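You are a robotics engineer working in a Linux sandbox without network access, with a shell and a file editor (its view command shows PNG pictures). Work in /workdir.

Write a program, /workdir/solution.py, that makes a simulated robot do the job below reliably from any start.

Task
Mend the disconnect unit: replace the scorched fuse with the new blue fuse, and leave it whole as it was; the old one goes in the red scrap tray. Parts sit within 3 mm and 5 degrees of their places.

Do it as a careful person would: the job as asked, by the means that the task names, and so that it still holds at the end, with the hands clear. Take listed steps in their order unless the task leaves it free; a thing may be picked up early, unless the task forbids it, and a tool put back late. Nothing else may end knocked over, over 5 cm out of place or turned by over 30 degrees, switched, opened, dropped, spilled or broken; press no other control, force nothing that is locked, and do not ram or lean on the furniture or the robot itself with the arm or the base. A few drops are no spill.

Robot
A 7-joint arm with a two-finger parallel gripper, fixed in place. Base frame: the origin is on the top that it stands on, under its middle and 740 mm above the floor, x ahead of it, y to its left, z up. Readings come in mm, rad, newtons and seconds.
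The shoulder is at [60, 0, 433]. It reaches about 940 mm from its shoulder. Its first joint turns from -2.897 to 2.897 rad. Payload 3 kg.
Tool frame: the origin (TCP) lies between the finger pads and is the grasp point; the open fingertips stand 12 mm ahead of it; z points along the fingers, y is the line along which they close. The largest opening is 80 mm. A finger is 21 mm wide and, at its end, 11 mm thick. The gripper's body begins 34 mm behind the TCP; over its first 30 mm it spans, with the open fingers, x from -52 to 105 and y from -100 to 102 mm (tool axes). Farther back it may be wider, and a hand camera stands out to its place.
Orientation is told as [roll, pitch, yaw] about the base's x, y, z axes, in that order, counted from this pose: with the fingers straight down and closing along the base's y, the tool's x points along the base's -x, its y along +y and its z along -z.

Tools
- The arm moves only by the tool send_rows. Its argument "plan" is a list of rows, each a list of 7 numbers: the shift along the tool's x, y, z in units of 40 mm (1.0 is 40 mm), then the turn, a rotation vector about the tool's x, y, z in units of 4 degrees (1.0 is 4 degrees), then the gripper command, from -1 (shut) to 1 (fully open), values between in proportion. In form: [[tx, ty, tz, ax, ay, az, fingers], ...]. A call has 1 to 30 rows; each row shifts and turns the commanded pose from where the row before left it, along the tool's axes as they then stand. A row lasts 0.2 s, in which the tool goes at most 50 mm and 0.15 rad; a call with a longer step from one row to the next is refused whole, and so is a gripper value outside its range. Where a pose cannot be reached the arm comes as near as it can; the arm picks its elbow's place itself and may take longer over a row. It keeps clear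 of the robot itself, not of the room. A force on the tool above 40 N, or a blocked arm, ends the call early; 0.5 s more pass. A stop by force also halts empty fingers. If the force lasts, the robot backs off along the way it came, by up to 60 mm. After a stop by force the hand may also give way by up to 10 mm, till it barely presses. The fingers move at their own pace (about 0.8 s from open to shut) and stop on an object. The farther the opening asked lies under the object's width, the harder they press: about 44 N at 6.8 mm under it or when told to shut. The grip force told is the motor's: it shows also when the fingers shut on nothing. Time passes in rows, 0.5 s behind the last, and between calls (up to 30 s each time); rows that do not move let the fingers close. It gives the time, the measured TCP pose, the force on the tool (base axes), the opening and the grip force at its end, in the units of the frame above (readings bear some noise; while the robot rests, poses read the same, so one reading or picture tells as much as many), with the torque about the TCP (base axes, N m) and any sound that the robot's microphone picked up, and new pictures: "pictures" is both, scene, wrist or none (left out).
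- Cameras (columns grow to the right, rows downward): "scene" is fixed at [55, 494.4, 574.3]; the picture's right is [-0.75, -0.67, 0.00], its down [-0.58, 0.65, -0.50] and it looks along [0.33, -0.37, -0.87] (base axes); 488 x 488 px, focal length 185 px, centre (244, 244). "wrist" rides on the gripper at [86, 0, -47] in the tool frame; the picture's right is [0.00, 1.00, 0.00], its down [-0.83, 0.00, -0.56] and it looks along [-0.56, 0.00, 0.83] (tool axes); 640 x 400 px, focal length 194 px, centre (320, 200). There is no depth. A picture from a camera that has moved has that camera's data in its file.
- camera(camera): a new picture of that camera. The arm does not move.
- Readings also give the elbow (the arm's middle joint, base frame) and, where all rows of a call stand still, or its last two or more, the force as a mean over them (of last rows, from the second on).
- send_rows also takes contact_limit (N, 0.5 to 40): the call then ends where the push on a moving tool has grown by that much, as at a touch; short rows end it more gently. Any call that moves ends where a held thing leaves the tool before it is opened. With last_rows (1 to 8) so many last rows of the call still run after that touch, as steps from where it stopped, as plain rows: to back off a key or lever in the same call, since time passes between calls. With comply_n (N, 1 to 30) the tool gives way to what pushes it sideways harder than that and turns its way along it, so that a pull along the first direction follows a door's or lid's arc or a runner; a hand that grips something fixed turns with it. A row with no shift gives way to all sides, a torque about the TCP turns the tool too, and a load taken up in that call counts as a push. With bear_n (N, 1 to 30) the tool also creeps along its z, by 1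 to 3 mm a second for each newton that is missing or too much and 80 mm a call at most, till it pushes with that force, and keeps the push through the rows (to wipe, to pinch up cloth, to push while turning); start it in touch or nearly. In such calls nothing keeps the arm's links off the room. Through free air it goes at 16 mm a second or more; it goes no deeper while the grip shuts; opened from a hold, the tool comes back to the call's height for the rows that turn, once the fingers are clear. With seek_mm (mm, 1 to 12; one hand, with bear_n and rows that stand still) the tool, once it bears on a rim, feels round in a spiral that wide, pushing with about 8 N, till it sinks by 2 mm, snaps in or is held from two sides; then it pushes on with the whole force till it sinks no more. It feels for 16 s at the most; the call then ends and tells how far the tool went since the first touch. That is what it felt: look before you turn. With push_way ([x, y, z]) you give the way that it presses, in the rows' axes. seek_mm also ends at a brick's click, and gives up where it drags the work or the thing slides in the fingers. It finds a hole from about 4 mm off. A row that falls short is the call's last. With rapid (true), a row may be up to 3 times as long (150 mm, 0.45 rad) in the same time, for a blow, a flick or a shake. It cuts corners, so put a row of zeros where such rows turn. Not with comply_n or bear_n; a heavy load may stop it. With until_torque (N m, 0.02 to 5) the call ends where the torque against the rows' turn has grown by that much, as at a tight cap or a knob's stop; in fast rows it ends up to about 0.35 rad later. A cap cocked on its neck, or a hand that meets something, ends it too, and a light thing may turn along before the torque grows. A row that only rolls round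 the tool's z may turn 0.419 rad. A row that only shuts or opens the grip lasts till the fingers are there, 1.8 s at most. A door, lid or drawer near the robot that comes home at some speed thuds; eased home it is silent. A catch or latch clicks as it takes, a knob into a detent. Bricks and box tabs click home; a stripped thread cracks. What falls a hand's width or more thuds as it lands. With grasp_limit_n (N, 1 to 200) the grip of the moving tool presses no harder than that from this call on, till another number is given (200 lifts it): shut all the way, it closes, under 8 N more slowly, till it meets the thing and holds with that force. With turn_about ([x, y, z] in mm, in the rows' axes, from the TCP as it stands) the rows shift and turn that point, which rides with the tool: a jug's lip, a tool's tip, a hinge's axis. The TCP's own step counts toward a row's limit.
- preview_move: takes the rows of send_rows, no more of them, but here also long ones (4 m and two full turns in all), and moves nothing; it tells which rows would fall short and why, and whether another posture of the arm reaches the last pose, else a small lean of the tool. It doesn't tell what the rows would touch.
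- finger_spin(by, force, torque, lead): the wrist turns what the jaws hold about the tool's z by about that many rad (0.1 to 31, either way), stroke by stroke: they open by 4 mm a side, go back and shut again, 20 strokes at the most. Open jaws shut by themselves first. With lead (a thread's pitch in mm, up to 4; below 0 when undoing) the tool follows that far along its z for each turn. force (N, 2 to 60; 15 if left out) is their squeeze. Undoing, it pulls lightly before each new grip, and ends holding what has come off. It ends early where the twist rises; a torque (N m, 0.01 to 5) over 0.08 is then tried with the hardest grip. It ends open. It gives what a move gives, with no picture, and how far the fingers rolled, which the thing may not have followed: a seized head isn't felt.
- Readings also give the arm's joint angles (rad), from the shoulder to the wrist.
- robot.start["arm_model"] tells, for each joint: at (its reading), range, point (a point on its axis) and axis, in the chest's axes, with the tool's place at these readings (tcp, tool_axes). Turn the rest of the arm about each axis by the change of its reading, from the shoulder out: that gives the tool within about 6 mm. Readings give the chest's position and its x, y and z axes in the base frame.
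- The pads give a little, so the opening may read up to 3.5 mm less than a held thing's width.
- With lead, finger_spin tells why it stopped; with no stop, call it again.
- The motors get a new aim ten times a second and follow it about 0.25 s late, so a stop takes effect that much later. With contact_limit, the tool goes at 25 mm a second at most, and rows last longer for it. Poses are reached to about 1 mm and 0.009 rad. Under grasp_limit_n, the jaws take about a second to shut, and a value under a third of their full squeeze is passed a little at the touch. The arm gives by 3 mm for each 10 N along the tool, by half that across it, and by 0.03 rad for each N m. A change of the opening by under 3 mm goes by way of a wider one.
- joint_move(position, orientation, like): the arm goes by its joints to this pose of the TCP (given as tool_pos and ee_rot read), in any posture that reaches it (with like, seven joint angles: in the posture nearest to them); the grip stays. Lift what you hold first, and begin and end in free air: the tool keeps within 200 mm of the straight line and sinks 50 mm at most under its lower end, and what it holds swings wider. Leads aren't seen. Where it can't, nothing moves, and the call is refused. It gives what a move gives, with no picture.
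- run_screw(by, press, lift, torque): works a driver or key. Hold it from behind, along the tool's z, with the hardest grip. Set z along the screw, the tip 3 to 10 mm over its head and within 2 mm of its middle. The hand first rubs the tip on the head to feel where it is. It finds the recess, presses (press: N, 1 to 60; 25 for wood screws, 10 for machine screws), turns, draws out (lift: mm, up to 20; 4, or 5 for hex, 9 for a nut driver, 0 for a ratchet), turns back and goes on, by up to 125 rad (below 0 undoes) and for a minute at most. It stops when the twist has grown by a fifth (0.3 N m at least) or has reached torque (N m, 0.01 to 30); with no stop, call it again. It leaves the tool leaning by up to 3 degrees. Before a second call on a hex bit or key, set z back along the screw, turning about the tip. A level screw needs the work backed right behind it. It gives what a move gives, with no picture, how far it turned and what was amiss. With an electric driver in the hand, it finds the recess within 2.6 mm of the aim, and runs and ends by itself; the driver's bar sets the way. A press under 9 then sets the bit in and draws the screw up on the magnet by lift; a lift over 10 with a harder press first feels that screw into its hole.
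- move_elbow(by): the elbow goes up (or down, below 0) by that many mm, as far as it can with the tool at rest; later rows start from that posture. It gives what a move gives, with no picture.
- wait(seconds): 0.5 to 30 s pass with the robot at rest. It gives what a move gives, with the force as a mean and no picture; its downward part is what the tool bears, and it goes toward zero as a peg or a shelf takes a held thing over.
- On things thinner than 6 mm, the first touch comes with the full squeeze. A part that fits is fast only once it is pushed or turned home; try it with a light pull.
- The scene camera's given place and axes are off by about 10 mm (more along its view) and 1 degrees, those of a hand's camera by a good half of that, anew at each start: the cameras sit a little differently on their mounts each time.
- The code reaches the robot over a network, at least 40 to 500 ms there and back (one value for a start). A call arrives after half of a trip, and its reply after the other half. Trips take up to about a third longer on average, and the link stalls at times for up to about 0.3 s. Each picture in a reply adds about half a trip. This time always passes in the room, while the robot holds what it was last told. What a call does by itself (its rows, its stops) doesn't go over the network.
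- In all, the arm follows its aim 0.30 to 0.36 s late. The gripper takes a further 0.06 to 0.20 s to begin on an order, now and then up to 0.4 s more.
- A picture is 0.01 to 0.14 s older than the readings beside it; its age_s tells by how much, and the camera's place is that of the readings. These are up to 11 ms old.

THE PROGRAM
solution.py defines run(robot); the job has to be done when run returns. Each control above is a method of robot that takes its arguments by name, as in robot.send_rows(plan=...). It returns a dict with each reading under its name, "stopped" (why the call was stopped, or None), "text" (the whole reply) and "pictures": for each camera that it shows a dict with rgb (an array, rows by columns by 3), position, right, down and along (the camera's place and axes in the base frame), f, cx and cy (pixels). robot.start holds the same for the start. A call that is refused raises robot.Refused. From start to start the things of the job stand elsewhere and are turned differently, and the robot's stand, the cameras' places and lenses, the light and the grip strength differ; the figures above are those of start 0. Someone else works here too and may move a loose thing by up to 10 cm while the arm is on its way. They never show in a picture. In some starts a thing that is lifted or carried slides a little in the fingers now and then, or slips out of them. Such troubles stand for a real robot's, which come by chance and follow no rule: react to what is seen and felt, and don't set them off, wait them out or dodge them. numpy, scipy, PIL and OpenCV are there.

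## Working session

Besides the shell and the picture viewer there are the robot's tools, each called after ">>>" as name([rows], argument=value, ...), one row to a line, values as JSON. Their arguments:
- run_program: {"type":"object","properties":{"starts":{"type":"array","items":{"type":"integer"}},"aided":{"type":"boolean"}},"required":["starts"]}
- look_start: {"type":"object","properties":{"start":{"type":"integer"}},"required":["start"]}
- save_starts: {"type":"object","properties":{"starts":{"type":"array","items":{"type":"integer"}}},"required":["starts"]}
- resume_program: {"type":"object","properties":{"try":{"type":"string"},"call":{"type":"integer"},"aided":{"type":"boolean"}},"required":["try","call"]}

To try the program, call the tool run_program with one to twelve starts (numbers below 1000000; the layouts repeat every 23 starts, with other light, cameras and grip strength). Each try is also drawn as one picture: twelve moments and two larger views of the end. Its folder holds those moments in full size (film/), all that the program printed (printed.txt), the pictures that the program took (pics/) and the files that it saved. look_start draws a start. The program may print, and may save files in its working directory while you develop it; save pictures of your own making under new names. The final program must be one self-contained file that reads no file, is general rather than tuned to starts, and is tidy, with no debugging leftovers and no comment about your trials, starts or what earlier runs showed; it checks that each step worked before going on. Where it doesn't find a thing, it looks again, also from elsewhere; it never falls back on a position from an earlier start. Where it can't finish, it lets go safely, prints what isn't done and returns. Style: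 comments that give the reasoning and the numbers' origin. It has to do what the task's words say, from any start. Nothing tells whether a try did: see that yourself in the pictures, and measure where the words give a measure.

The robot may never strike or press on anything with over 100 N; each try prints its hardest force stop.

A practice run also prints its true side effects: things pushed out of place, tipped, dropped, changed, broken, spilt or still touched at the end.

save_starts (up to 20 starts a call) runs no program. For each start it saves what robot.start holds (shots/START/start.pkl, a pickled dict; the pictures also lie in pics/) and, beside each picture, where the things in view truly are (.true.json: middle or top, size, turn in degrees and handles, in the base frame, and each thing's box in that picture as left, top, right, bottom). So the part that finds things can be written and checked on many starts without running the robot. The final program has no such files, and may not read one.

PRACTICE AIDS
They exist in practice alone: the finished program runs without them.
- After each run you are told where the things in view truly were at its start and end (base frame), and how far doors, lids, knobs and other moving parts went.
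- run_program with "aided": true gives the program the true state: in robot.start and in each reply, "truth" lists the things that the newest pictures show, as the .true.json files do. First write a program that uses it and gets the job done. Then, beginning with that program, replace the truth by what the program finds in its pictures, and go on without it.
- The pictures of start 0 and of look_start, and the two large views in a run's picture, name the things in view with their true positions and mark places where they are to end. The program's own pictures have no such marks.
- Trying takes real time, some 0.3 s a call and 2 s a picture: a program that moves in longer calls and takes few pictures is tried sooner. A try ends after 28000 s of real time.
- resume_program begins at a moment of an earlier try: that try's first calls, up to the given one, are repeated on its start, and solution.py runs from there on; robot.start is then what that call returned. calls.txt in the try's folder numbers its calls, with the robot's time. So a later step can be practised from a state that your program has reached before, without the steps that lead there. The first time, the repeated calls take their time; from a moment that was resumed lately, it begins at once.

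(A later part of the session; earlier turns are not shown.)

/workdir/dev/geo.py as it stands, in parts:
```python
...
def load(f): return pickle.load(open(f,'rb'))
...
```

>>> run_program(starts=[0,1,2,3,4,5,6,7,8,9,10,11], aided=true)

```text
start 0: the program ran to its end; ended at 28 s after 7 calls; force stops 0; side effects: none; picture: runs/011_start0/film.png
truly, at the start (base frame, mm): blue fuse middle [97.0, 572.0, 15.0], turned -117.0 degrees; grey lid middle [130.0, 380.0, 61.0], turned 90.0 degrees; orange service plug middle [155.0, 450.0, 63.0], turned 90.0 degrees; red scrap tray top [-4.0, 353.0, 4.0], turned 95.0 degrees
truly, at the end (base frame, mm): blue fuse middle [97.0, 572.0, 15.0], turned -117.0 degrees; grey lid middle [130.0, 380.0, 61.0], turned 90.0 degrees; orange service plug middle [155.0, 450.0, 63.0], turned 90.0 degrees; red scrap tray top [-4.0, 353.0, 4.0], turned 95.0 degrees; green fuse middle [20.0, 620.0, 15.0], turned 90.0 degrees; yellow fuse middle [180.0, 620.0, 15.0], turned 90.0 degrees; red scrap tray middle [-4.0, 353.0, 18.0], turned 95.0 degrees
bearing 49.0 80.0
[np.float64(-0.01), np.float64(-0.02), np.float64(0.01), np.float64(0.06), np.float64(0.29), np.float64(0.79), np.float64(0.44)]

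start 1: the program ran to its end; ended at 31 s after 7 calls; force stops 0; side effects: none; picture: runs/011_start1/film.png
truly, at the start (base frame, mm): blue fuse middle [374.0, 443.0, 15.0], turned -98.0 degrees; grey lid middle [431.0, 247.0, 61.0], turned 45.0 degrees; orange service plug middle [499.0, 279.0, 63.0], turned 45.0 degrees; red scrap tray top [244.0, 239.0, 4.0], turned 46.0 degrees; red scrap tray middle [244.0, 239.0, 18.0], turned 46.0 degrees
truly, at the end (base frame, mm): blue fuse middle [374.0, 443.0, 15.0], turned -98.0 degrees; grey lid middle [431.0, 247.0, 61.0], turned 45.0 degrees; orange service plug middle [499.0, 279.0, 63.0], turned 45.0 degrees; green fuse middle [523.0, 495.0, 15.0], turned 45.0 degrees; red scrap tray middle [244.0, 239.0, 18.0], turned 46.0 degrees; leaflet middle [83.0, 431.0, 133.0], turned 40.0 degrees; yellow fuse middle [636.0, 382.0, 15.0], turned 45.0 degrees
bearing 9.0 34.0
[np.float64(-0.0), np.float64(0.0), np.float64(-0.02), np.float64(0.0), np.float64(0.28), np.float64(0.69), np.float64(0.16)]

start 2: the program ran to its end; ended at 27 s after 7 calls; force stops 0; side effects: none; picture: runs/011_start2/film.png
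truly, at the start (base frame, mm): blue fuse middle [586.0, 445.0, 15.0], turned 47.0 degrees; grey lid middle [431.0, 247.0, 61.0], turned 45.0 degrees; orange service plug middle [499.0, 279.0, 63.0], turned 45.0 degrees; red scrap tray top [296.0, 340.0, 4.0], turned 25.0 degrees; red scrap tray middle [296.0, 340.0, 18.0], turned 25.0 degrees; leaflet middle [113.0, 448.0, 133.0], turned 44.0 degrees; green fuse middle [523.0, 495.0, 15.0], turned 45.0 degrees; yellow fuse middle [636.0, 382.0, 15.0], turned 45.0 degrees
truly, at the end (base frame, mm): blue fuse middle [586.0, 445.0, 15.0], turned 47.0 degrees; grey lid middle [431.0, 247.0, 61.0], turned 45.0 degrees; orange service plug middle [499.0, 279.0, 63.0], turned 45.0 degrees; red scrap tray top [296.0, 340.0, 4.0], turned 25.0 degrees; yellow fuse middle [636.0, 382.0, 15.0], turned 45.0 degrees; green fuse middle [523.0, 495.0, 15.0], turned 45.0 degrees; red scrap tray middle [296.0, 340.0, 18.0], turned 25.0 degrees
bearing 69.0 34.0
[np.float64(0.02), np.float64(-0.1), np.float64(0.2), np.float64(0.4), np.float64(0.62), np.float64(1.02), np.float64(0.62)]

start 3: the program ran to its end; ended at 35 s after 8 calls; force stops 0; side effects: none; picture: runs/011_start3/film.png
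truly, at the start (base frame, mm): blue fuse middle [195.0, 715.0, 15.0], turned -3.0 degrees; grey lid middle [230.0, 480.0, 61.0], turned 90.0 degrees; orange service plug middle [255.0, 550.0, 63.0], turned 90.0 degrees; red scrap tray top [83.0, 374.0, 4.0], turned 98.0 degrees; leaflet middle [-144.0, 497.0, 133.0], turned 103.0 degrees; red scrap tray middle [83.0, 374.0, 18.0], turned 98.0 degrees; green fuse middle [120.0, 720.0, 15.0], turned 90.0 degrees
truly, at the end (base frame, mm): blue fuse middle [195.0, 715.0, 15.0], turned -3.0 degrees; grey lid middle [230.0, 480.0, 61.0], turned 90.0 degrees; orange service plug middle [255.0, 550.0, 63.0], turned 90.0 degrees; red scrap tray top [83.0, 374.0, 4.0], turned 98.0 degrees; green fuse middle [120.0, 720.0, 15.0], turned 90.0 degrees; yellow fuse middle [280.0, 720.0, 15.0], turned 90.0 degrees; red scrap tray middle [83.0, 374.0, 18.0], turned 98.0 degrees; leaflet middle [-144.0, 497.0, 133.0], turned 103.0 degrees
bearing 100.0 70.0
[np.float64(-0.34), np.float64(0.03), np.float64(0.53), np.float64(0.79), np.float64(0.98), np.float64(1.23), np.float64(0.66)]

start 4: the program ran to its end; ended at 34 s after 8 calls; force stops 0; side effects: none; picture: runs/011_start4/film.png
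truly, at the start (base frame, mm): blue fuse middle [399.0, 274.0, 15.0], turned -13.0 degrees; grey lid middle [467.0, 71.0, 61.0], turned 45.0 degrees; orange service plug middle [534.0, 102.0, 63.0], turned 45.0 degrees; red scrap tray top [301.0, 171.0, 4.0], turned 43.0 degrees
truly, at the end (base frame, mm): blue fuse middle [399.0, 274.0, 15.0], turned -13.0 degrees; grey lid middle [467.0, 71.0, 61.0], turned 45.0 degrees; orange service plug middle [534.0, 102.0, 63.0], turned 45.0 degrees; red scrap tray top [301.0, 171.0, 4.0], turned 43.0 degrees; red scrap tray middle [301.0, 171.0, 18.0], turned 43.0 degrees; leaflet middle [293.0, 424.0, 133.0], turned 47.0 degrees; green fuse middle [559.0, 318.0, 15.0], turned 45.0 degrees; yellow fuse middle [672.0, 205.0, 15.0], turned 45.0 degrees
bearing 14.0 10.0
[np.float64(-0.15), np.float64(-0.37), np.float64(0.22), np.float64(0.66), np.float64(0.82), np.float64(1.19), np.float64(0.56)]

start 5: the program ran to its end; ended at 31 s after 7 calls; force stops 0; side effects: none; picture: runs/011_start5/film.png
truly, at the start (base frame, mm): blue fuse middle [329.0, 545.0, 15.0], turned -66.0 degrees; grey lid middle [361.0, 318.0, 61.0], turned 45.0 degrees; orange service plug middle [428.0, 350.0, 63.0], turned 45.0 degrees; red scrap tray top [240.0, 431.0, 4.0], turned 39.0 degrees; leaflet middle [118.0, 614.0, 133.0], turned 34.0 degrees; red scrap tray middle [240.0, 431.0, 18.0], turned 39.0 degrees
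truly, at the end (base frame, mm): blue fuse middle [329.0, 545.0, 15.0], turned -66.0 degrees; grey lid middle [361.0, 318.0, 61.0], turned 45.0 degrees; orange service plug middle [428.0, 350.0, 63.0], turned 45.0 degrees; red scrap tray top [240.0, 431.0, 4.0], turned 39.0 degrees; green fuse middle [453.0, 566.0, 15.0], turned 45.0 degrees; red scrap tray middle [240.0, 431.0, 18.0], turned 39.0 degrees; leaflet middle [118.0, 614.0, 133.0], turned 34.0 degrees; yellow fuse middle [566.0, 452.0, 15.0], turned 45.0 degrees
bearing 94.0 47.0
[np.float64(0.12), np.float64(-0.06), np.float64(0.14), np.float64(0.28), np.float64(0.52), np.float64(0.94), np.float64(0.29)]

start 6: the program ran to its end; ended at 33 s after 8 calls; force stops 0; side effects: none; picture: runs/011_start6/film.png
truly, at the start (base frame, mm): blue fuse middle [372.0, 359.0, 15.0], turned -41.0 degrees; grey lid middle [431.0, 177.0, 61.0], turned 45.0 degrees; orange service plug middle [499.0, 209.0, 63.0], turned 45.0 degrees; red scrap tray top [229.0, 182.0, 4.0], turned 33.0 degrees; yellow fuse middle [636.0, 311.0, 15.0], turned 45.0 degrees; red scrap tray middle [229.0, 182.0, 18.0], turned 33.0 degrees
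truly, at the end (base frame, mm): blue fuse middle [372.0, 359.0, 15.0], turned -41.0 degrees; grey lid middle [431.0, 177.0, 61.0], turned 45.0 degrees; orange service plug middle [499.0, 209.0, 63.0], turned 45.0 degrees; red scrap tray top [229.0, 182.0, 4.0], turned 33.0 degrees; green fuse middle [523.0, 424.0, 15.0], turned 45.0 degrees; red scrap tray middle [229.0, 182.0, 18.0], turned 33.0 degrees; leaflet middle [107.0, 479.0, 133.0], turned 46.0 degrees; yellow fuse middle [636.0, 311.0, 15.0], turned 45.0 degrees
bearing -8.0 26.0
[np.float64(-0.09), np.float64(-0.08), np.float64(0.03), np.float64(0.17), np.float64(0.4), np.float64(0.87), np.float64(0.08)]

start 7: the program ran to its end; ended at 36 s after 8 calls; force stops 0; side effects: none; picture: runs/011_start7/film.png
truly, at the start (base frame, mm): blue fuse middle [399.0, 371.0, 15.0], turned -23.0 degrees; grey lid middle [467.0, 212.0, 61.0], turned 45.0 degrees; orange service plug middle [534.0, 244.0, 63.0], turned 45.0 degrees; red scrap tray top [270.0, 241.0, 4.0], turned 42.0 degrees; red scrap tray middle [270.0, 241.0, 18.0], turned 42.0 degrees; yellow fuse middle [672.0, 346.0, 15.0], turned 45.0 degrees
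truly, at the end (base frame, mm): blue fuse middle [399.0, 371.0, 15.0], turned -23.0 degrees; grey lid middle [467.0, 212.0, 61.0], turned 45.0 degrees; orange service plug middle [534.0, 244.0, 63.0], turned 45.0 degrees; red scrap tray top [270.0, 241.0, 4.0], turned 42.0 degrees; green fuse middle [559.0, 460.0, 15.0], turned 45.0 degrees; red scrap tray middle [270.0, 241.0, 18.0], turned 42.0 degrees; leaflet middle [238.0, 538.0, 133.0], turned 30.0 degrees; yellow fuse middle [672.0, 346.0, 15.0], turned 45.0 degrees
bearing -12.0 28.0
[np.float64(-0.11), np.float64(-0.02), np.float64(0.05), np.float64(0.1), np.float64(0.38), np.float64(0.79), np.float64(-0.01)]

start 8: the program ran to its end; ended at 31 s after 8 calls; force stops 0; side effects: none; picture: runs/011_start8/film.png
truly, at the start (base frame, mm): blue fuse middle [481.0, 389.0, 15.0], turned -53.0 degrees; grey lid middle [502.0, 177.0, 61.0], turned 45.0 degrees; orange service plug middle [569.0, 208.0, 63.0], turned 45.0 degrees; red scrap tray top [332.0, 297.0, 4.0], turned 34.0 degrees; red scrap tray middle [332.0, 297.0, 18.0], turned 34.0 degrees; yellow fuse middle [707.0, 311.0, 15.0], turned 45.0 degrees; green fuse middle [594.0, 424.0, 15.0], turned 45.0 degrees
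truly, at the end (base frame, mm): blue fuse middle [481.0, 389.0, 15.0], turned -53.0 degrees; red scrap tray top [332.0, 297.0, 4.0], turned 34.0 degrees; green fuse middle [594.0, 424.0, 15.0], turned 45.0 degrees; red scrap tray middle [332.0, 297.0, 18.0], turned 34.0 degrees; leaflet middle [304.0, 562.0, 133.0], turned 37.0 degrees; yellow fuse middle [707.0, 311.0, 15.0], turned 45.0 degrees
bearing 25.0 22.0
[np.float64(0.04), np.float64(-0.02), np.float64(0.06), np.float64(0.13), np.float64(0.4), np.float64(0.81), np.float64(0.11)]

start 9: the program ran to its end; ended at 28 s after 7 calls; force stops 0; side effects: none; picture: runs/011_start9/film.png
truly, at the start (base frame, mm): blue fuse middle [334.0, 585.0, 15.0], turned 73.0 degrees; grey lid middle [230.0, 480.0, 61.0], turned 90.0 degrees; orange service plug middle [255.0, 550.0, 63.0], turned 90.0 degrees; red scrap tray top [61.0, 430.0, 4.0], turned 87.0 degrees; leaflet middle [-118.0, 591.0, 133.0], turned 92.0 degrees; red scrap tray middle [61.0, 430.0, 18.0], turned 87.0 degrees; green fuse middle [120.0, 720.0, 15.0], turned 90.0 degrees
truly, at the end (base frame, mm): blue fuse middle [334.0, 585.0, 15.0], turned 73.0 degrees; grey lid middle [230.0, 480.0, 61.0], turned 90.0 degrees; orange service plug middle [255.0, 550.0, 63.0], turned 90.0 degrees; yellow fuse middle [280.0, 720.0, 15.0], turned 90.0 degrees; green fuse middle [120.0, 720.0, 15.0], turned 90.0 degrees; red scrap tray middle [61.0, 430.0, 18.0], turned 87.0 degrees; leaflet middle [-118.0, 591.0, 133.0], turned 92.0 degrees
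bearing 67.0 70.0
[np.float64(0.05), np.float64(-0.0), np.float64(-0.03), np.float64(-0.0), np.float64(0.31), np.float64(0.69), np.float64(0.4)]

start 10: the program ran to its end; ended at 35 s after 8 calls; force stops 0; side effects: none; picture: runs/011_start10/film.png
truly, at the start (base frame, mm): blue fuse middle [261.0, 636.0, 15.0], turned -167.0 degrees; grey lid middle [180.0, 480.0, 61.0], turned 90.0 degrees; orange service plug middle [205.0, 550.0, 63.0], turned 90.0 degrees; red scrap tray top [41.0, 416.0, 4.0], turned 84.0 degrees; leaflet middle [-157.0, 438.0, 133.0], turned 92.0 degrees; red scrap tray middle [41.0, 416.0, 18.0], turned 84.0 degrees; green fuse middle [70.0, 720.0, 15.0], turned 90.0 degrees
truly, at the end (base frame, mm): blue fuse middle [261.0, 636.0, 15.0], turned -167.0 degrees; grey lid middle [180.0, 480.0, 61.0], turned 90.0 degrees; orange service plug middle [205.0, 550.0, 63.0], turned 90.0 degrees; red scrap tray top [41.0, 416.0, 4.0], turned 84.0 degrees; yellow fuse middle [230.0, 720.0, 15.0], turned 90.0 degrees; green fuse middle [70.0, 720.0, 15.0], turned 90.0 degrees; red scrap tray middle [41.0, 416.0, 18.0], turned 84.0 degrees
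bearing 108.0 76.0
[np.float64(-0.28), np.float64(-0.05), np.float64(0.49), np.float64(0.76), np.float64(0.96), np.float64(1.22), np.float64(0.64)]

start 11: the program ran to its end; ended at 34 s after 8 calls; force stops 0; side effects: none; picture: runs/011_start11/film.png
truly, at the start (base frame, mm): blue fuse middle [447.0, 230.0, 15.0], turned 169.0 degrees; grey lid middle [467.0, 71.0, 61.0], turned 45.0 degrees; orange service plug middle [534.0, 102.0, 63.0], turned 45.0 degrees; red scrap tray top [269.0, 117.0, 4.0], turned 29.0 degrees
truly, at the end (base frame, mm): blue fuse middle [447.0, 230.0, 15.0], turned 169.0 degrees; grey lid middle [467.0, 71.0, 61.0], turned 45.0 degrees; orange service plug middle [534.0, 102.0, 63.0], turned 45.0 degrees; red scrap tray top [269.0, 117.0, 4.0], turned 29.0 degrees; green fuse middle [559.0, 318.0, 15.0], turned 45.0 degrees; red scrap tray middle [269.0, 117.0, 18.0], turned 29.0 degrees; yellow fuse middle [672.0, 205.0, 15.0], turned 45.0 degrees; leaflet middle [210.0, 441.0, 133.0], turned 37.0 degrees
bearing -16.0 10.0
[np.float64(0.02), np.float64(-0.05), np.float64(-0.01), np.float64(0.02), np.float64(0.3), np.float64(0.73), np.float64(-0.21)]
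```

```bash
cd /workdir && ls . src dev my | head -100 && cat src/10_head.py src/20_arm.py
```

```text
.:
dev
my
pics
runs
shots
solution.py
src
start0

dev:
cal0.py
e1.py
e2.py
e3.py
e4.py
e5.py
e6.py
geo.py
h17.npy
lib0.py
look.py
show.py

my:
a.png
b.png
m0.png
m1.png

src:
10_head.py
20_arm.py
"""Replace the scorched fuse of the disconnect unit with the blue one.

The leaflet builds the unit up as fuse, lid, service plug, so it comes apart
the other way round.  Plug and lid wait on the table meanwhile.

The hand camera finds everything.  Its mount is up to a centimetre off while
the fits leave about 1 mm and 1 degree, so it is first calibrated on the lid.
Lengths are in mm, angles in rad, forces in N; poses are 4 x 4 matrices.
"""
import itertools
from collections import namedtuple

import cv2
import numpy as np
from scipy import ndimage
from scipy.optimize import least_squares
from scipy.spatial.transform import Rotation

UP = np.array([0.0, 0.0, 1.0])


class Trouble(Exception):
    """A step failed and there is no way left to mend it."""


class Lost(Exception):
    """The thing in the hand is gone or has to be gripped anew."""


# ------------------------------------------------------------------ geometry

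def turn(vector):
    return Rotation.from_rotvec(vector).as_matrix()


def pose(position=(0, 0, 0), axes=np.eye(3)):
    matrix = np.eye(4)
    matrix[:3, :3], matrix[:3, 3] = axes, position
    return matrix


def flat(x=0.0, y=0.0, z=0.0, yaw=0.0):
    """The pose of something level."""
    return pose((x, y, z), turn(UP * yaw))


def inverse(matrix):
    return np.linalg.inv(matrix)


def apply(matrix, points):
    return np.asarray(points, float) @ matrix[:3, :3].T + matrix[:3, 3]


def heading(matrix):
    return np.arctan2(matrix[1, 0], matrix[0, 0])


def wrap(angle):
    return (angle + np.pi) % (2 * np.pi) - np.pi


def angle_between(a, b):
    return Rotation.from_matrix(a[:3, :3].T @ b[:3, :3]).magnitude()


def box(x, y, z):
    """Lower and upper corner; a single number stands for a half-width."""
    return np.array([(-s, s) if np.isscalar(s) else s for s in (x, y, z)], float).T


def corners(block):
    return np.array(list(itertools.product(*block.T)))


def filling(block, spacing):
    """Points all through a box, its faces included."""
    lines = [np.linspace(a, b, int(np.ceil((b - a) / spacing)) + 1) for a, b in block.T]
    return np.stack(np.meshgrid(*lines), -1).reshape(-1, 3)


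def distance_to(block, points):
    """Distance from a box, negative inside it."""
    beyond = np.maximum(block[0] - points, points - block[1])
    return np.linalg.norm(np.maximum(beyond, 0), axis=-1) + np.minimum(beyond.max(-1), 0)


def crosses(block, eye, points):
    """Whether the lines from the eye to the points pass through a box."""
    step = points - eye
    step = np.where(np.abs(step) < 1e-9, 1e-9, step)
    a, b = (block[0] - eye) / step, (block[1] - eye) / step
    enter, leave = np.minimum(a, b).max(-1), np.maximum(a, b).min(-1)
    return (enter < leave) & (leave > 0) & (enter < 1)


# ----------------------------------------------------------------------- arm

FINGERS_DOWN = np.diag([-1.0, 1.0, -1.0])   # the tool's axes at orientation zero
SHOULDER = np.array([60.0, 0.0, 433.0])
OPEN = 80.0


def polar(position):
    """Distance and bearing from the arm's first axis."""
    x, y = position[0] - SHOULDER[0], position[1] - SHOULDER[1]
    return np.hypot(x, y), np.arctan2(y, x)


def around(radius, bearing, z):
    return np.array([SHOULDER[0] + radius * np.cos(bearing), SHOULDER[1] + radius * np.sin(bearing), z])


class Aim(namedtuple("Aim", "position yaw tilt", defaults=(np.zeros(3),))):
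    """A tool pose.  The yaw counts whole turns, so the wrist's stops can be
    planned for; the tilt is a level rotation vector in the base frame."""

    @classmethod
    def of(cls, matrix, near_yaw):
        axis = np.cross(-UP, matrix[:3, 2])
        tilt = axis / np.sinc(np.arccos(np.clip(-matrix[2, 2], -1, 1)) / np.pi)
        yaw = heading(turn(-tilt) @ matrix[:3, :3] @ FINGERS_DOWN)
        return cls(matrix[:3, 3].copy(), near_yaw + wrap(yaw - near_yaw), tilt)

    @classmethod
    def within_stops(cls, matrix):
        """Joint 7 (-3.65 to 2.08) has its middle 0.785 left of the bearing."""
        return cls.of(matrix, polar(matrix[:3, 3])[1] + 0.785)

    @property
    def matrix(self):
        return pose(self.position, turn(self.tilt) @ turn(UP * self.yaw) @ FINGERS_DOWN)

    def shifted(self, by):
        return self._replace(position=self.position + by)

    def at_height(self, z):
        return self.shifted(UP * (z - self.position[2]))

    def towards(self, goal, share):
        """Part of the way to the goal, in an arc round the robot's base."""
        (r0, b0), (r1, b1) = polar(self.position), polar(goal.position)
        z = self.position[2] + share * (goal.position[2] - self.position[2])
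        return Aim(around(r0 + share * (r1 - r0), b0 + share * (b1 - b0), z),
                   self.yaw + share * (goal.yaw - self.yaw),
                   self.tilt + share * (goal.tilt - self.tilt))

    def posture(self):
        """Joint angles with the arm in one upright plane, None if too far.
        The link lengths and offsets are those of the robot's arm model."""
        radius, bearing = polar(self.position)
        lean = self.tilt @ [-np.sin(bearing), np.cos(bearing), 0]
        out = radius + 207 * np.sin(lean) - 88 * np.cos(lean)
        up = self.position[2] + 207 * np.cos(lean) + 88 * np.sin(lean) - SHOULDER[2]
        upper, fore, span = np.hypot(316, 82.5), np.hypot(384, 82.5), np.hypot(out, up)
        if not 100 < span < upper + fore - 6:
            return None
        rise = np.arctan2(out, up) - np.arccos((upper**2 + span**2 - fore**2) / (2 * upper * span))
        bend = np.pi - np.arccos((upper**2 + fore**2 - span**2) / (2 * upper * fore))
        shoulder, forearm = rise - np.arctan2(82.5, 316), rise + bend + np.arctan2(82.5, 384)
        return np.array([bearing, shoulder, 0, forearm - shoulder, 0,
                         np.pi - forearm + lean, bearing - self.yaw])

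    def reachable(self):
        """The joint ranges of the arm model, less a small margin."""
        q = self.posture()
        return q is not None and abs(q[0]) < 2.8 and q[3] < 3.0 and q[5] > -0.52 and -3.55 < q[6] < 1.98

    def leaned(self):
        """This pose with the least lean that brings it into reach, or None."""
        bearing = polar(self.position)[1]
        for lean in sorted(np.arange(-0.45, 0.46, 0.05), key=abs):
            aim = self._replace(tilt=self.tilt + lean * np.array([-np.sin(bearing), np.cos(bearing), 0]))
            if aim.reachable():
                return aim
        return None


class Arm:
    """Moves by rows.  Rows count from the commanded pose, which differs from
    the measured one under load, so both are kept."""

    def __init__(self, robot):
        self.robot = robot
        self.mount = np.zeros(6)      # the hand camera's offset from its nominal place
        self.opening = min(robot.start["width"], OPEN)
        self.sounds = ""
        self.read(robot.start)
        q = robot.start["joint angles"]
        self.aim = Aim.of(self.tool, q[0] + q[2] - q[4] - q[6])

    def read(self, reply):
        self.reply = reply
        self.tool = pose(reply["tool_pos"], Rotation.from_euler("xyz", reply["ee_rot"]).as_matrix() @ FINGERS_DOWN)
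        self.force = np.array(reply.get("mean force") or reply["ft_force"], float)
        self.width = reply["width"]
        self.sounds += " ".join(line for line in reply["text"].splitlines() if line.startswith("heard"))

    @property
    def position(self):
        return self.tool[:3, 3]

    def follow(self, aims, settle=0, look=False, **options):
        """Go through the poses, one a row.  False if the arm stopped short."""
        aims = list(aims)
        aims += (aims or [self.aim])[-1:] * settle
        for first in range(0, len(aims), 30):
            batch = aims[first:first + 30]
            rows, before = [], self.aim.matrix
            for aim in batch:
                step, before = inverse(before) @ aim.matrix, aim.matrix
                spin = Rotation.from_matrix(step[:3, :3]).as_rotvec(degrees=True)
                rows.append([float(x) for x in (*step[:3, 3] / 40, *spin / 4, self.opening / 40 - 1)])
            if look and first + 30 >= len(aims):
                options["pictures"] = "wrist"
            self.read(self.robot.send_rows(plan=rows, **options))
            if self.reply["stopped"] or "out of reach" in self.reply["text"]:
                nearest = min([self.aim] + batch, key=lambda a: np.linalg.norm(a.position - self.position)
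                              + 100 * angle_between(a.matrix, self.tool))
                self.aim = Aim.of(self.tool, nearest.yaw)
                return False
            self.aim = batch[-1]
        return True

    def way(self, start, goal, pace):
        """Rows of at most `pace` mm; long ways start and end gently."""
        radius = max(polar(start.position)[0], polar(goal.position)[0])
        sweep = abs(polar(goal.position)[1] - polar(start.position)[1])
        length = max(np.linalg.norm(goal.position - start.position), radius * sweep)
        spin = np.hypot(goal.yaw - start.yaw, np.linalg.norm(goal.tilt - start.tilt))
        rows = max(1, int(np.ceil(max(length / pace, spin / min(0.12, pace / 100)))))
        steps = np.ones(rows) if pace < 10 or rows < 2 else np.r_[0.35, 0.65, np.ones(rows - 2), 0.65, 0.35]
        return [start.towards(goal, share) for share in np.cumsum(steps) / steps.sum()]

    def move(self, *goals, pace=40.0, **options):
        aims = [self.aim]
        for goal in goals:
            aims += self.way(aims[-1], goal, pace)
        return self.follow(aims[1:], **options)

    def fingers(self, opening):
        """Open or shut on the spot; six rows cover the lag and the stroke."""
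        self.opening = opening
        for _ in range(3):
            if self.follow([], settle=6):
                return
        raise Trouble("the fingers are blocked")

    def view(self):
        """A picture from where the hand is, with the pose read beside it."""
        if "wrist" not in (self.reply.get("pictures") or {}):
            self.follow([], settle=2, look=True)
        if "wrist" not in (self.reply.get("pictures") or {}):
            self.reply["pictures"] = self.robot.camera(camera="wrist")["pictures"]
        return View(self, self.reply["pictures"]["wrist"])
```

```bash
cd /workdir && cat dev/look.py dev/cal0.py dev/geo.py dev/show.py && nproc && free -g
```

```text
import pickle
def View(arm,pic): return pic
def run(robot):
    arm=Arm(robot); D={}
    def see(name,*aims):
        ok=arm.move(*aims,settle=2,look=True)
        if not ok: print(name,'short',arm.reply['text'][-300:])
        D[name]=dict(pic=arm.view(),tool=arm.tool,width=arm.width,truth=arm.reply['truth'],q=arm.reply['joint angles'])
    c=robot.start['pictures']['scene']; hit=c['position']-c['along']*c['position'][2]/c['along'][2]
    b=polar(hit)[1]
    see('out',arm.aim.at_height(400),Aim(around(380,b,400),b))
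    T={t['name']:t for t in robot.start['truth']+arm.reply['truth']}
    L=T['grey lid']; U=flat(*L['centre'][:2],0,np.radians(L['yaw'])); y=heading(U)
    A=lambda u,v,z,a:Aim(apply(U,(u,v,z)),y+np.radians(a))
    print('bearing',np.degrees(b).round(),np.degrees(polar(L['centre'])[1]).round())
    see('s0',A(0,40,320,90))
    see('s1',A(200,60,320,90))
    see('c0',A(0,30,140,90))
    see('c1',A(0,0,170,0))
    see('c2',A(0,-30,140,-90))
    f=T['blue fuse']; p=np.array(f['centre'],float); fy=np.radians(f['yaw'])
    fy=y+wrap(2*(fy-y-0.6))/2+0.6
    p[2]=120; a=Aim(p,fy).leaned()
    see('f0',a.at_height(160),a)
    pickle.dump(D,open('D.pkl','wb'))
    print([np.round(d['q'][4],2) for d in D.values()])
import sys;sys.path.insert(0,'/workdir/dev')
from geo import *
from scipy.spatial.transform import Rotation as Rot
from scipy.optimize import least_squares
a=np.radians(34.2)
C0=np.array([[0,1,0],[-np.cos(a),0,-np.sin(a)],[-np.sin(a),0,np.cos(a)]]).T
def cam(d,h):
    R=d['R']@Rot.from_rotvec(h[3:6]).as_matrix()@C0
    c=dict(d['pic']); c.update(position=d['p']+d['R']@(np.array([86,0,-47.])+h[:3]),right=R[:,0],down=R[:,1],along=R[:,2]); 
    if len(h)>6: c['f']=c['f']+h[6]
    return c
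def rectE(x0,x1,y0,y1,z,step=6):
    P=[];T=[]
    cs=np.array([[x0,y0,z],[x1,y0,z],[x1,y1,z],[x0,y1,z]],float)
    for i in range(4):
        A,B=cs[i],cs[(i+1)%4];L=np.linalg.norm(B-A);n=max(2,int(L/step))
        for t in (np.arange(n)+.5)/n: P.append(A+(B-A)*t);T.append((B-A)/L)
    return np.array(P),np.array(T)
def measure(c,P,T,rng):
    uv=proj(c,P); t=proj(c,P+T*.5)-uv; t/=np.linalg.norm(t,axis=1)[:,None]; n=np.stack([t[:,1],-t[:,0]],1)
    s=np.arange(-rng-1,rng+1.01,.5); im=c['rgb'].astype(np.float32)
    pr=0
    for k in(-1.5,-.5,.5,1.5):
        g=(uv[:,None]+s[None,:,None]*n[:,None]+k*t[:,None]-.5).astype(np.float32)
        pr=pr+cv2.remap(im,g[...,0],g[...,1],cv2.INTER_CUBIC)/4
    g=np.linalg.norm(pr[:,4:]-pr[:,:-4],axis=2); s=s[2:-2]
    i=np.clip(np.argmax(g,1),1,len(s)-2); r=np.arange(len(P))
    a_,b,c_=g[r,i-1],g[r,i],g[r,i+1]; off=s[i]+.5*np.clip(.5*(a_-c_)/(a_-2*b+c_-1e-6),-1,1)
    ok=(b>10)&(b>=a_)&(b>=c_)&(uv[:,0]>5)&(uv[:,0]<635)&(uv[:,1]>5)&(uv[:,1]<245)
    return uv+off[:,None]*n,n,ok
def calib(D,P,T,withf=False):
    h=np.zeros(7 if withf else 6)
    for rng in (14,8,4,2,2):
        M=[measure(cam(d,h),P,T,rng) for d in D]
        f=lambda h:np.concatenate([((proj(cam(d,h),P)-q)*n).sum(1)[ok] for d,(q,n,ok) in zip(D,M)])
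        r=least_squares(f,h,loss='cauchy',f_scale=rng/6,x_scale=[1,1,1,.01,.01,.01,1][:len(h)]);h=r.x
    print(np.round(h,4),np.median(np.abs(r.fun)),len(r.fun), [np.round(np.median(np.abs(((proj(cam(d,h),P)-q)*n).sum(1)[ok])),2) for d,(q,n,ok) in zip(D,M)])
    return h
if __name__=='__main__':
    D=[load(f'runs/006_start17/c{k}.pkl') for k in range(8)]
    P,T=rectE(270,490,-240,-120,54)
    calib(D,P,T,True); h=calib(D,P,T); np.save('dev/h17.npy',h)
    o=(380,-180)
    ims=[rect(cam(D[k],h),(*o,54),(1,0,0),(0,1,0),(-120,120),(-70,70),7) for k in (3,0)]
    cv2.imwrite('my/a.png',np.vstack(ims))
import pickle,numpy as np,cv2
def load(f): return pickle.load(open(f,'rb'))
def proj(c,P):
    d=np.asarray(P,float)-c['position']; z=d@c['along']
    return np.stack([c['cx']+c['f']*(d@c['right'])/z, c['cy']+c['f']*(d@c['down'])/z],-1)
def ray(c,u,v): return c['along']+c['right']*(u-c['cx'])/c['f']+c['down']*(v-c['cy'])/c['f']
def onz(c,u,v,z):
    d=ray(c,u,v); return c['position']+d*(z-c['position'][2])/d[2]
def tri(obs):
    A=np.zeros((3,3));b=np.zeros(3)
    for c,u,v in obs:
        d=ray(c,u,v);d=d/np.linalg.norm(d);M=np.eye(3)-np.outer(d,d);A+=M;b+=M@c['position']
    P=np.linalg.solve(A,b); return P,[np.round(proj(c,P)-(u,v),1) for c,u,v in obs]
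def rect(c,o,ex,ey,xr,yr,s,grid=10):
    xs=np.arange(xr[0],xr[1],1/s); ys=np.arange(yr[1],yr[0],-1/s)
    X,Y=np.meshgrid(xs,ys); P=np.array(o)+X[...,None]*np.array(ex)+Y[...,None]*np.array(ey)
    uv=(proj(c,P)-0.5).astype(np.float32)
    im=cv2.remap(np.ascontiguousarray(c['rgb'][...,::-1]),uv[...,0],uv[...,1],cv2.INTER_CUBIC)
    if grid:
        for x in range(int(np.ceil(xr[0]/grid)*grid),int(xr[1]),grid):
            for y in range(int(np.ceil(yr[0]/grid)*grid),int(yr[1]),grid):
                cv2.circle(im,(int((x-xr[0])*s),int((yr[1]-y)*s)),1,(0,255,0) if x and y else (255,0,0),-1)
            if x%(2*grid)==0: cv2.putText(im,str(x),(int((x-xr[0])*s)-8,10),0,0.35,(0,255,255),1)
        for y in range(int(np.ceil(yr[0]/grid)*grid),int(yr[1]),grid):
            if y%(2*grid)==0: cv2.putText(im,str(y),(0,int((yr[1]-y)*s)+3),0,0.35,(0,255,255),1)
    return im
import sys,pickle,cv2,numpy as np
# usage: show.py out scale cols file[:x0,y0,x1,y1] ...
out,sc,cols=sys.argv[1],float(sys.argv[2]),int(sys.argv[3])
ims=[]
for a in sys.argv[4:]:
    f,*c=a.split(':')
    im=pickle.load(open(f,'rb'))['pic']['rgb'][...,::-1] if f.endswith('pkl') else cv2.imread(f)
    if c:
        x0,y0,x1,y1=map(int,c[0].split(',')); im=im[y0:y1,x0:x1]
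    im=cv2.resize(im,None,fx=sc,fy=sc,interpolation=cv2.INTER_CUBIC)
    cv2.putText(im,'/'.join(f.split('/')[-3:]).replace('runs/',''),(3,12),0,0.45,(0,255,255),1)
    ims.append(im)
h=max(i.shape[0] for i in ims); w=max(i.shape[1] for i in ims)
M=np.zeros((h*((len(ims)+cols-1)//cols),w*cols,3),np.uint8)
for k,i in enumerate(ims): M[k//cols*h:k//cols*h+i.shape[0],k%cols*w:k%cols*w+i.shape[1]]=i
cv2.imwrite(out,M)
2
               total        used        free      shared  buff/cache   available
Mem:               3           0           3           0           0           3
Swap:              0           0           0
```

```bash
cd /workdir && cat > dev/mont.py <<'E'
import sys,pickle,cv2,numpy as np,glob
# usage: mont.py out scale cols name starts...
out,sc,cols,names=sys.argv[1],float(sys.argv[2]),int(sys.argv[3]),sys.argv[4].split(',')
ims=[]
for s in sys.argv[5:]:
    D=pickle.load(open(sorted(glob.glob(f'runs/*_start{s}/D.pkl'))[-1],'rb'))
    for n in names:
        im=cv2.resize(D[n]['pic']['rgb'][...,::-1],None,fx=sc,fy=sc,interpolation=cv2.INTER_AREA if sc<1 else cv2.INTER_CUBIC)
        cv2.putText(im,f'{s} {n}',(3,12),0,0.45,(0,255,255),1); ims.append(im)
h,w=ims[0].shape[:2]
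M=np.zeros((h*((len(ims)+cols-1)//cols),w*cols,3),np.uint8)
for k,i in enumerate(ims): M[k//cols*h:k//cols*h+h,k%cols*w:k%cols*w+w]=i
cv2.imwrite(out,M)
E
python dev/mont.py my/a.png 0.8 3 out 0 1 2 3 4 5 6 7 8 9 10 11; python dev/mont.py my/b.png 0.8 3 s0,s1,c0,c1,c2,f0 0 5
```

```text
(no output)
```

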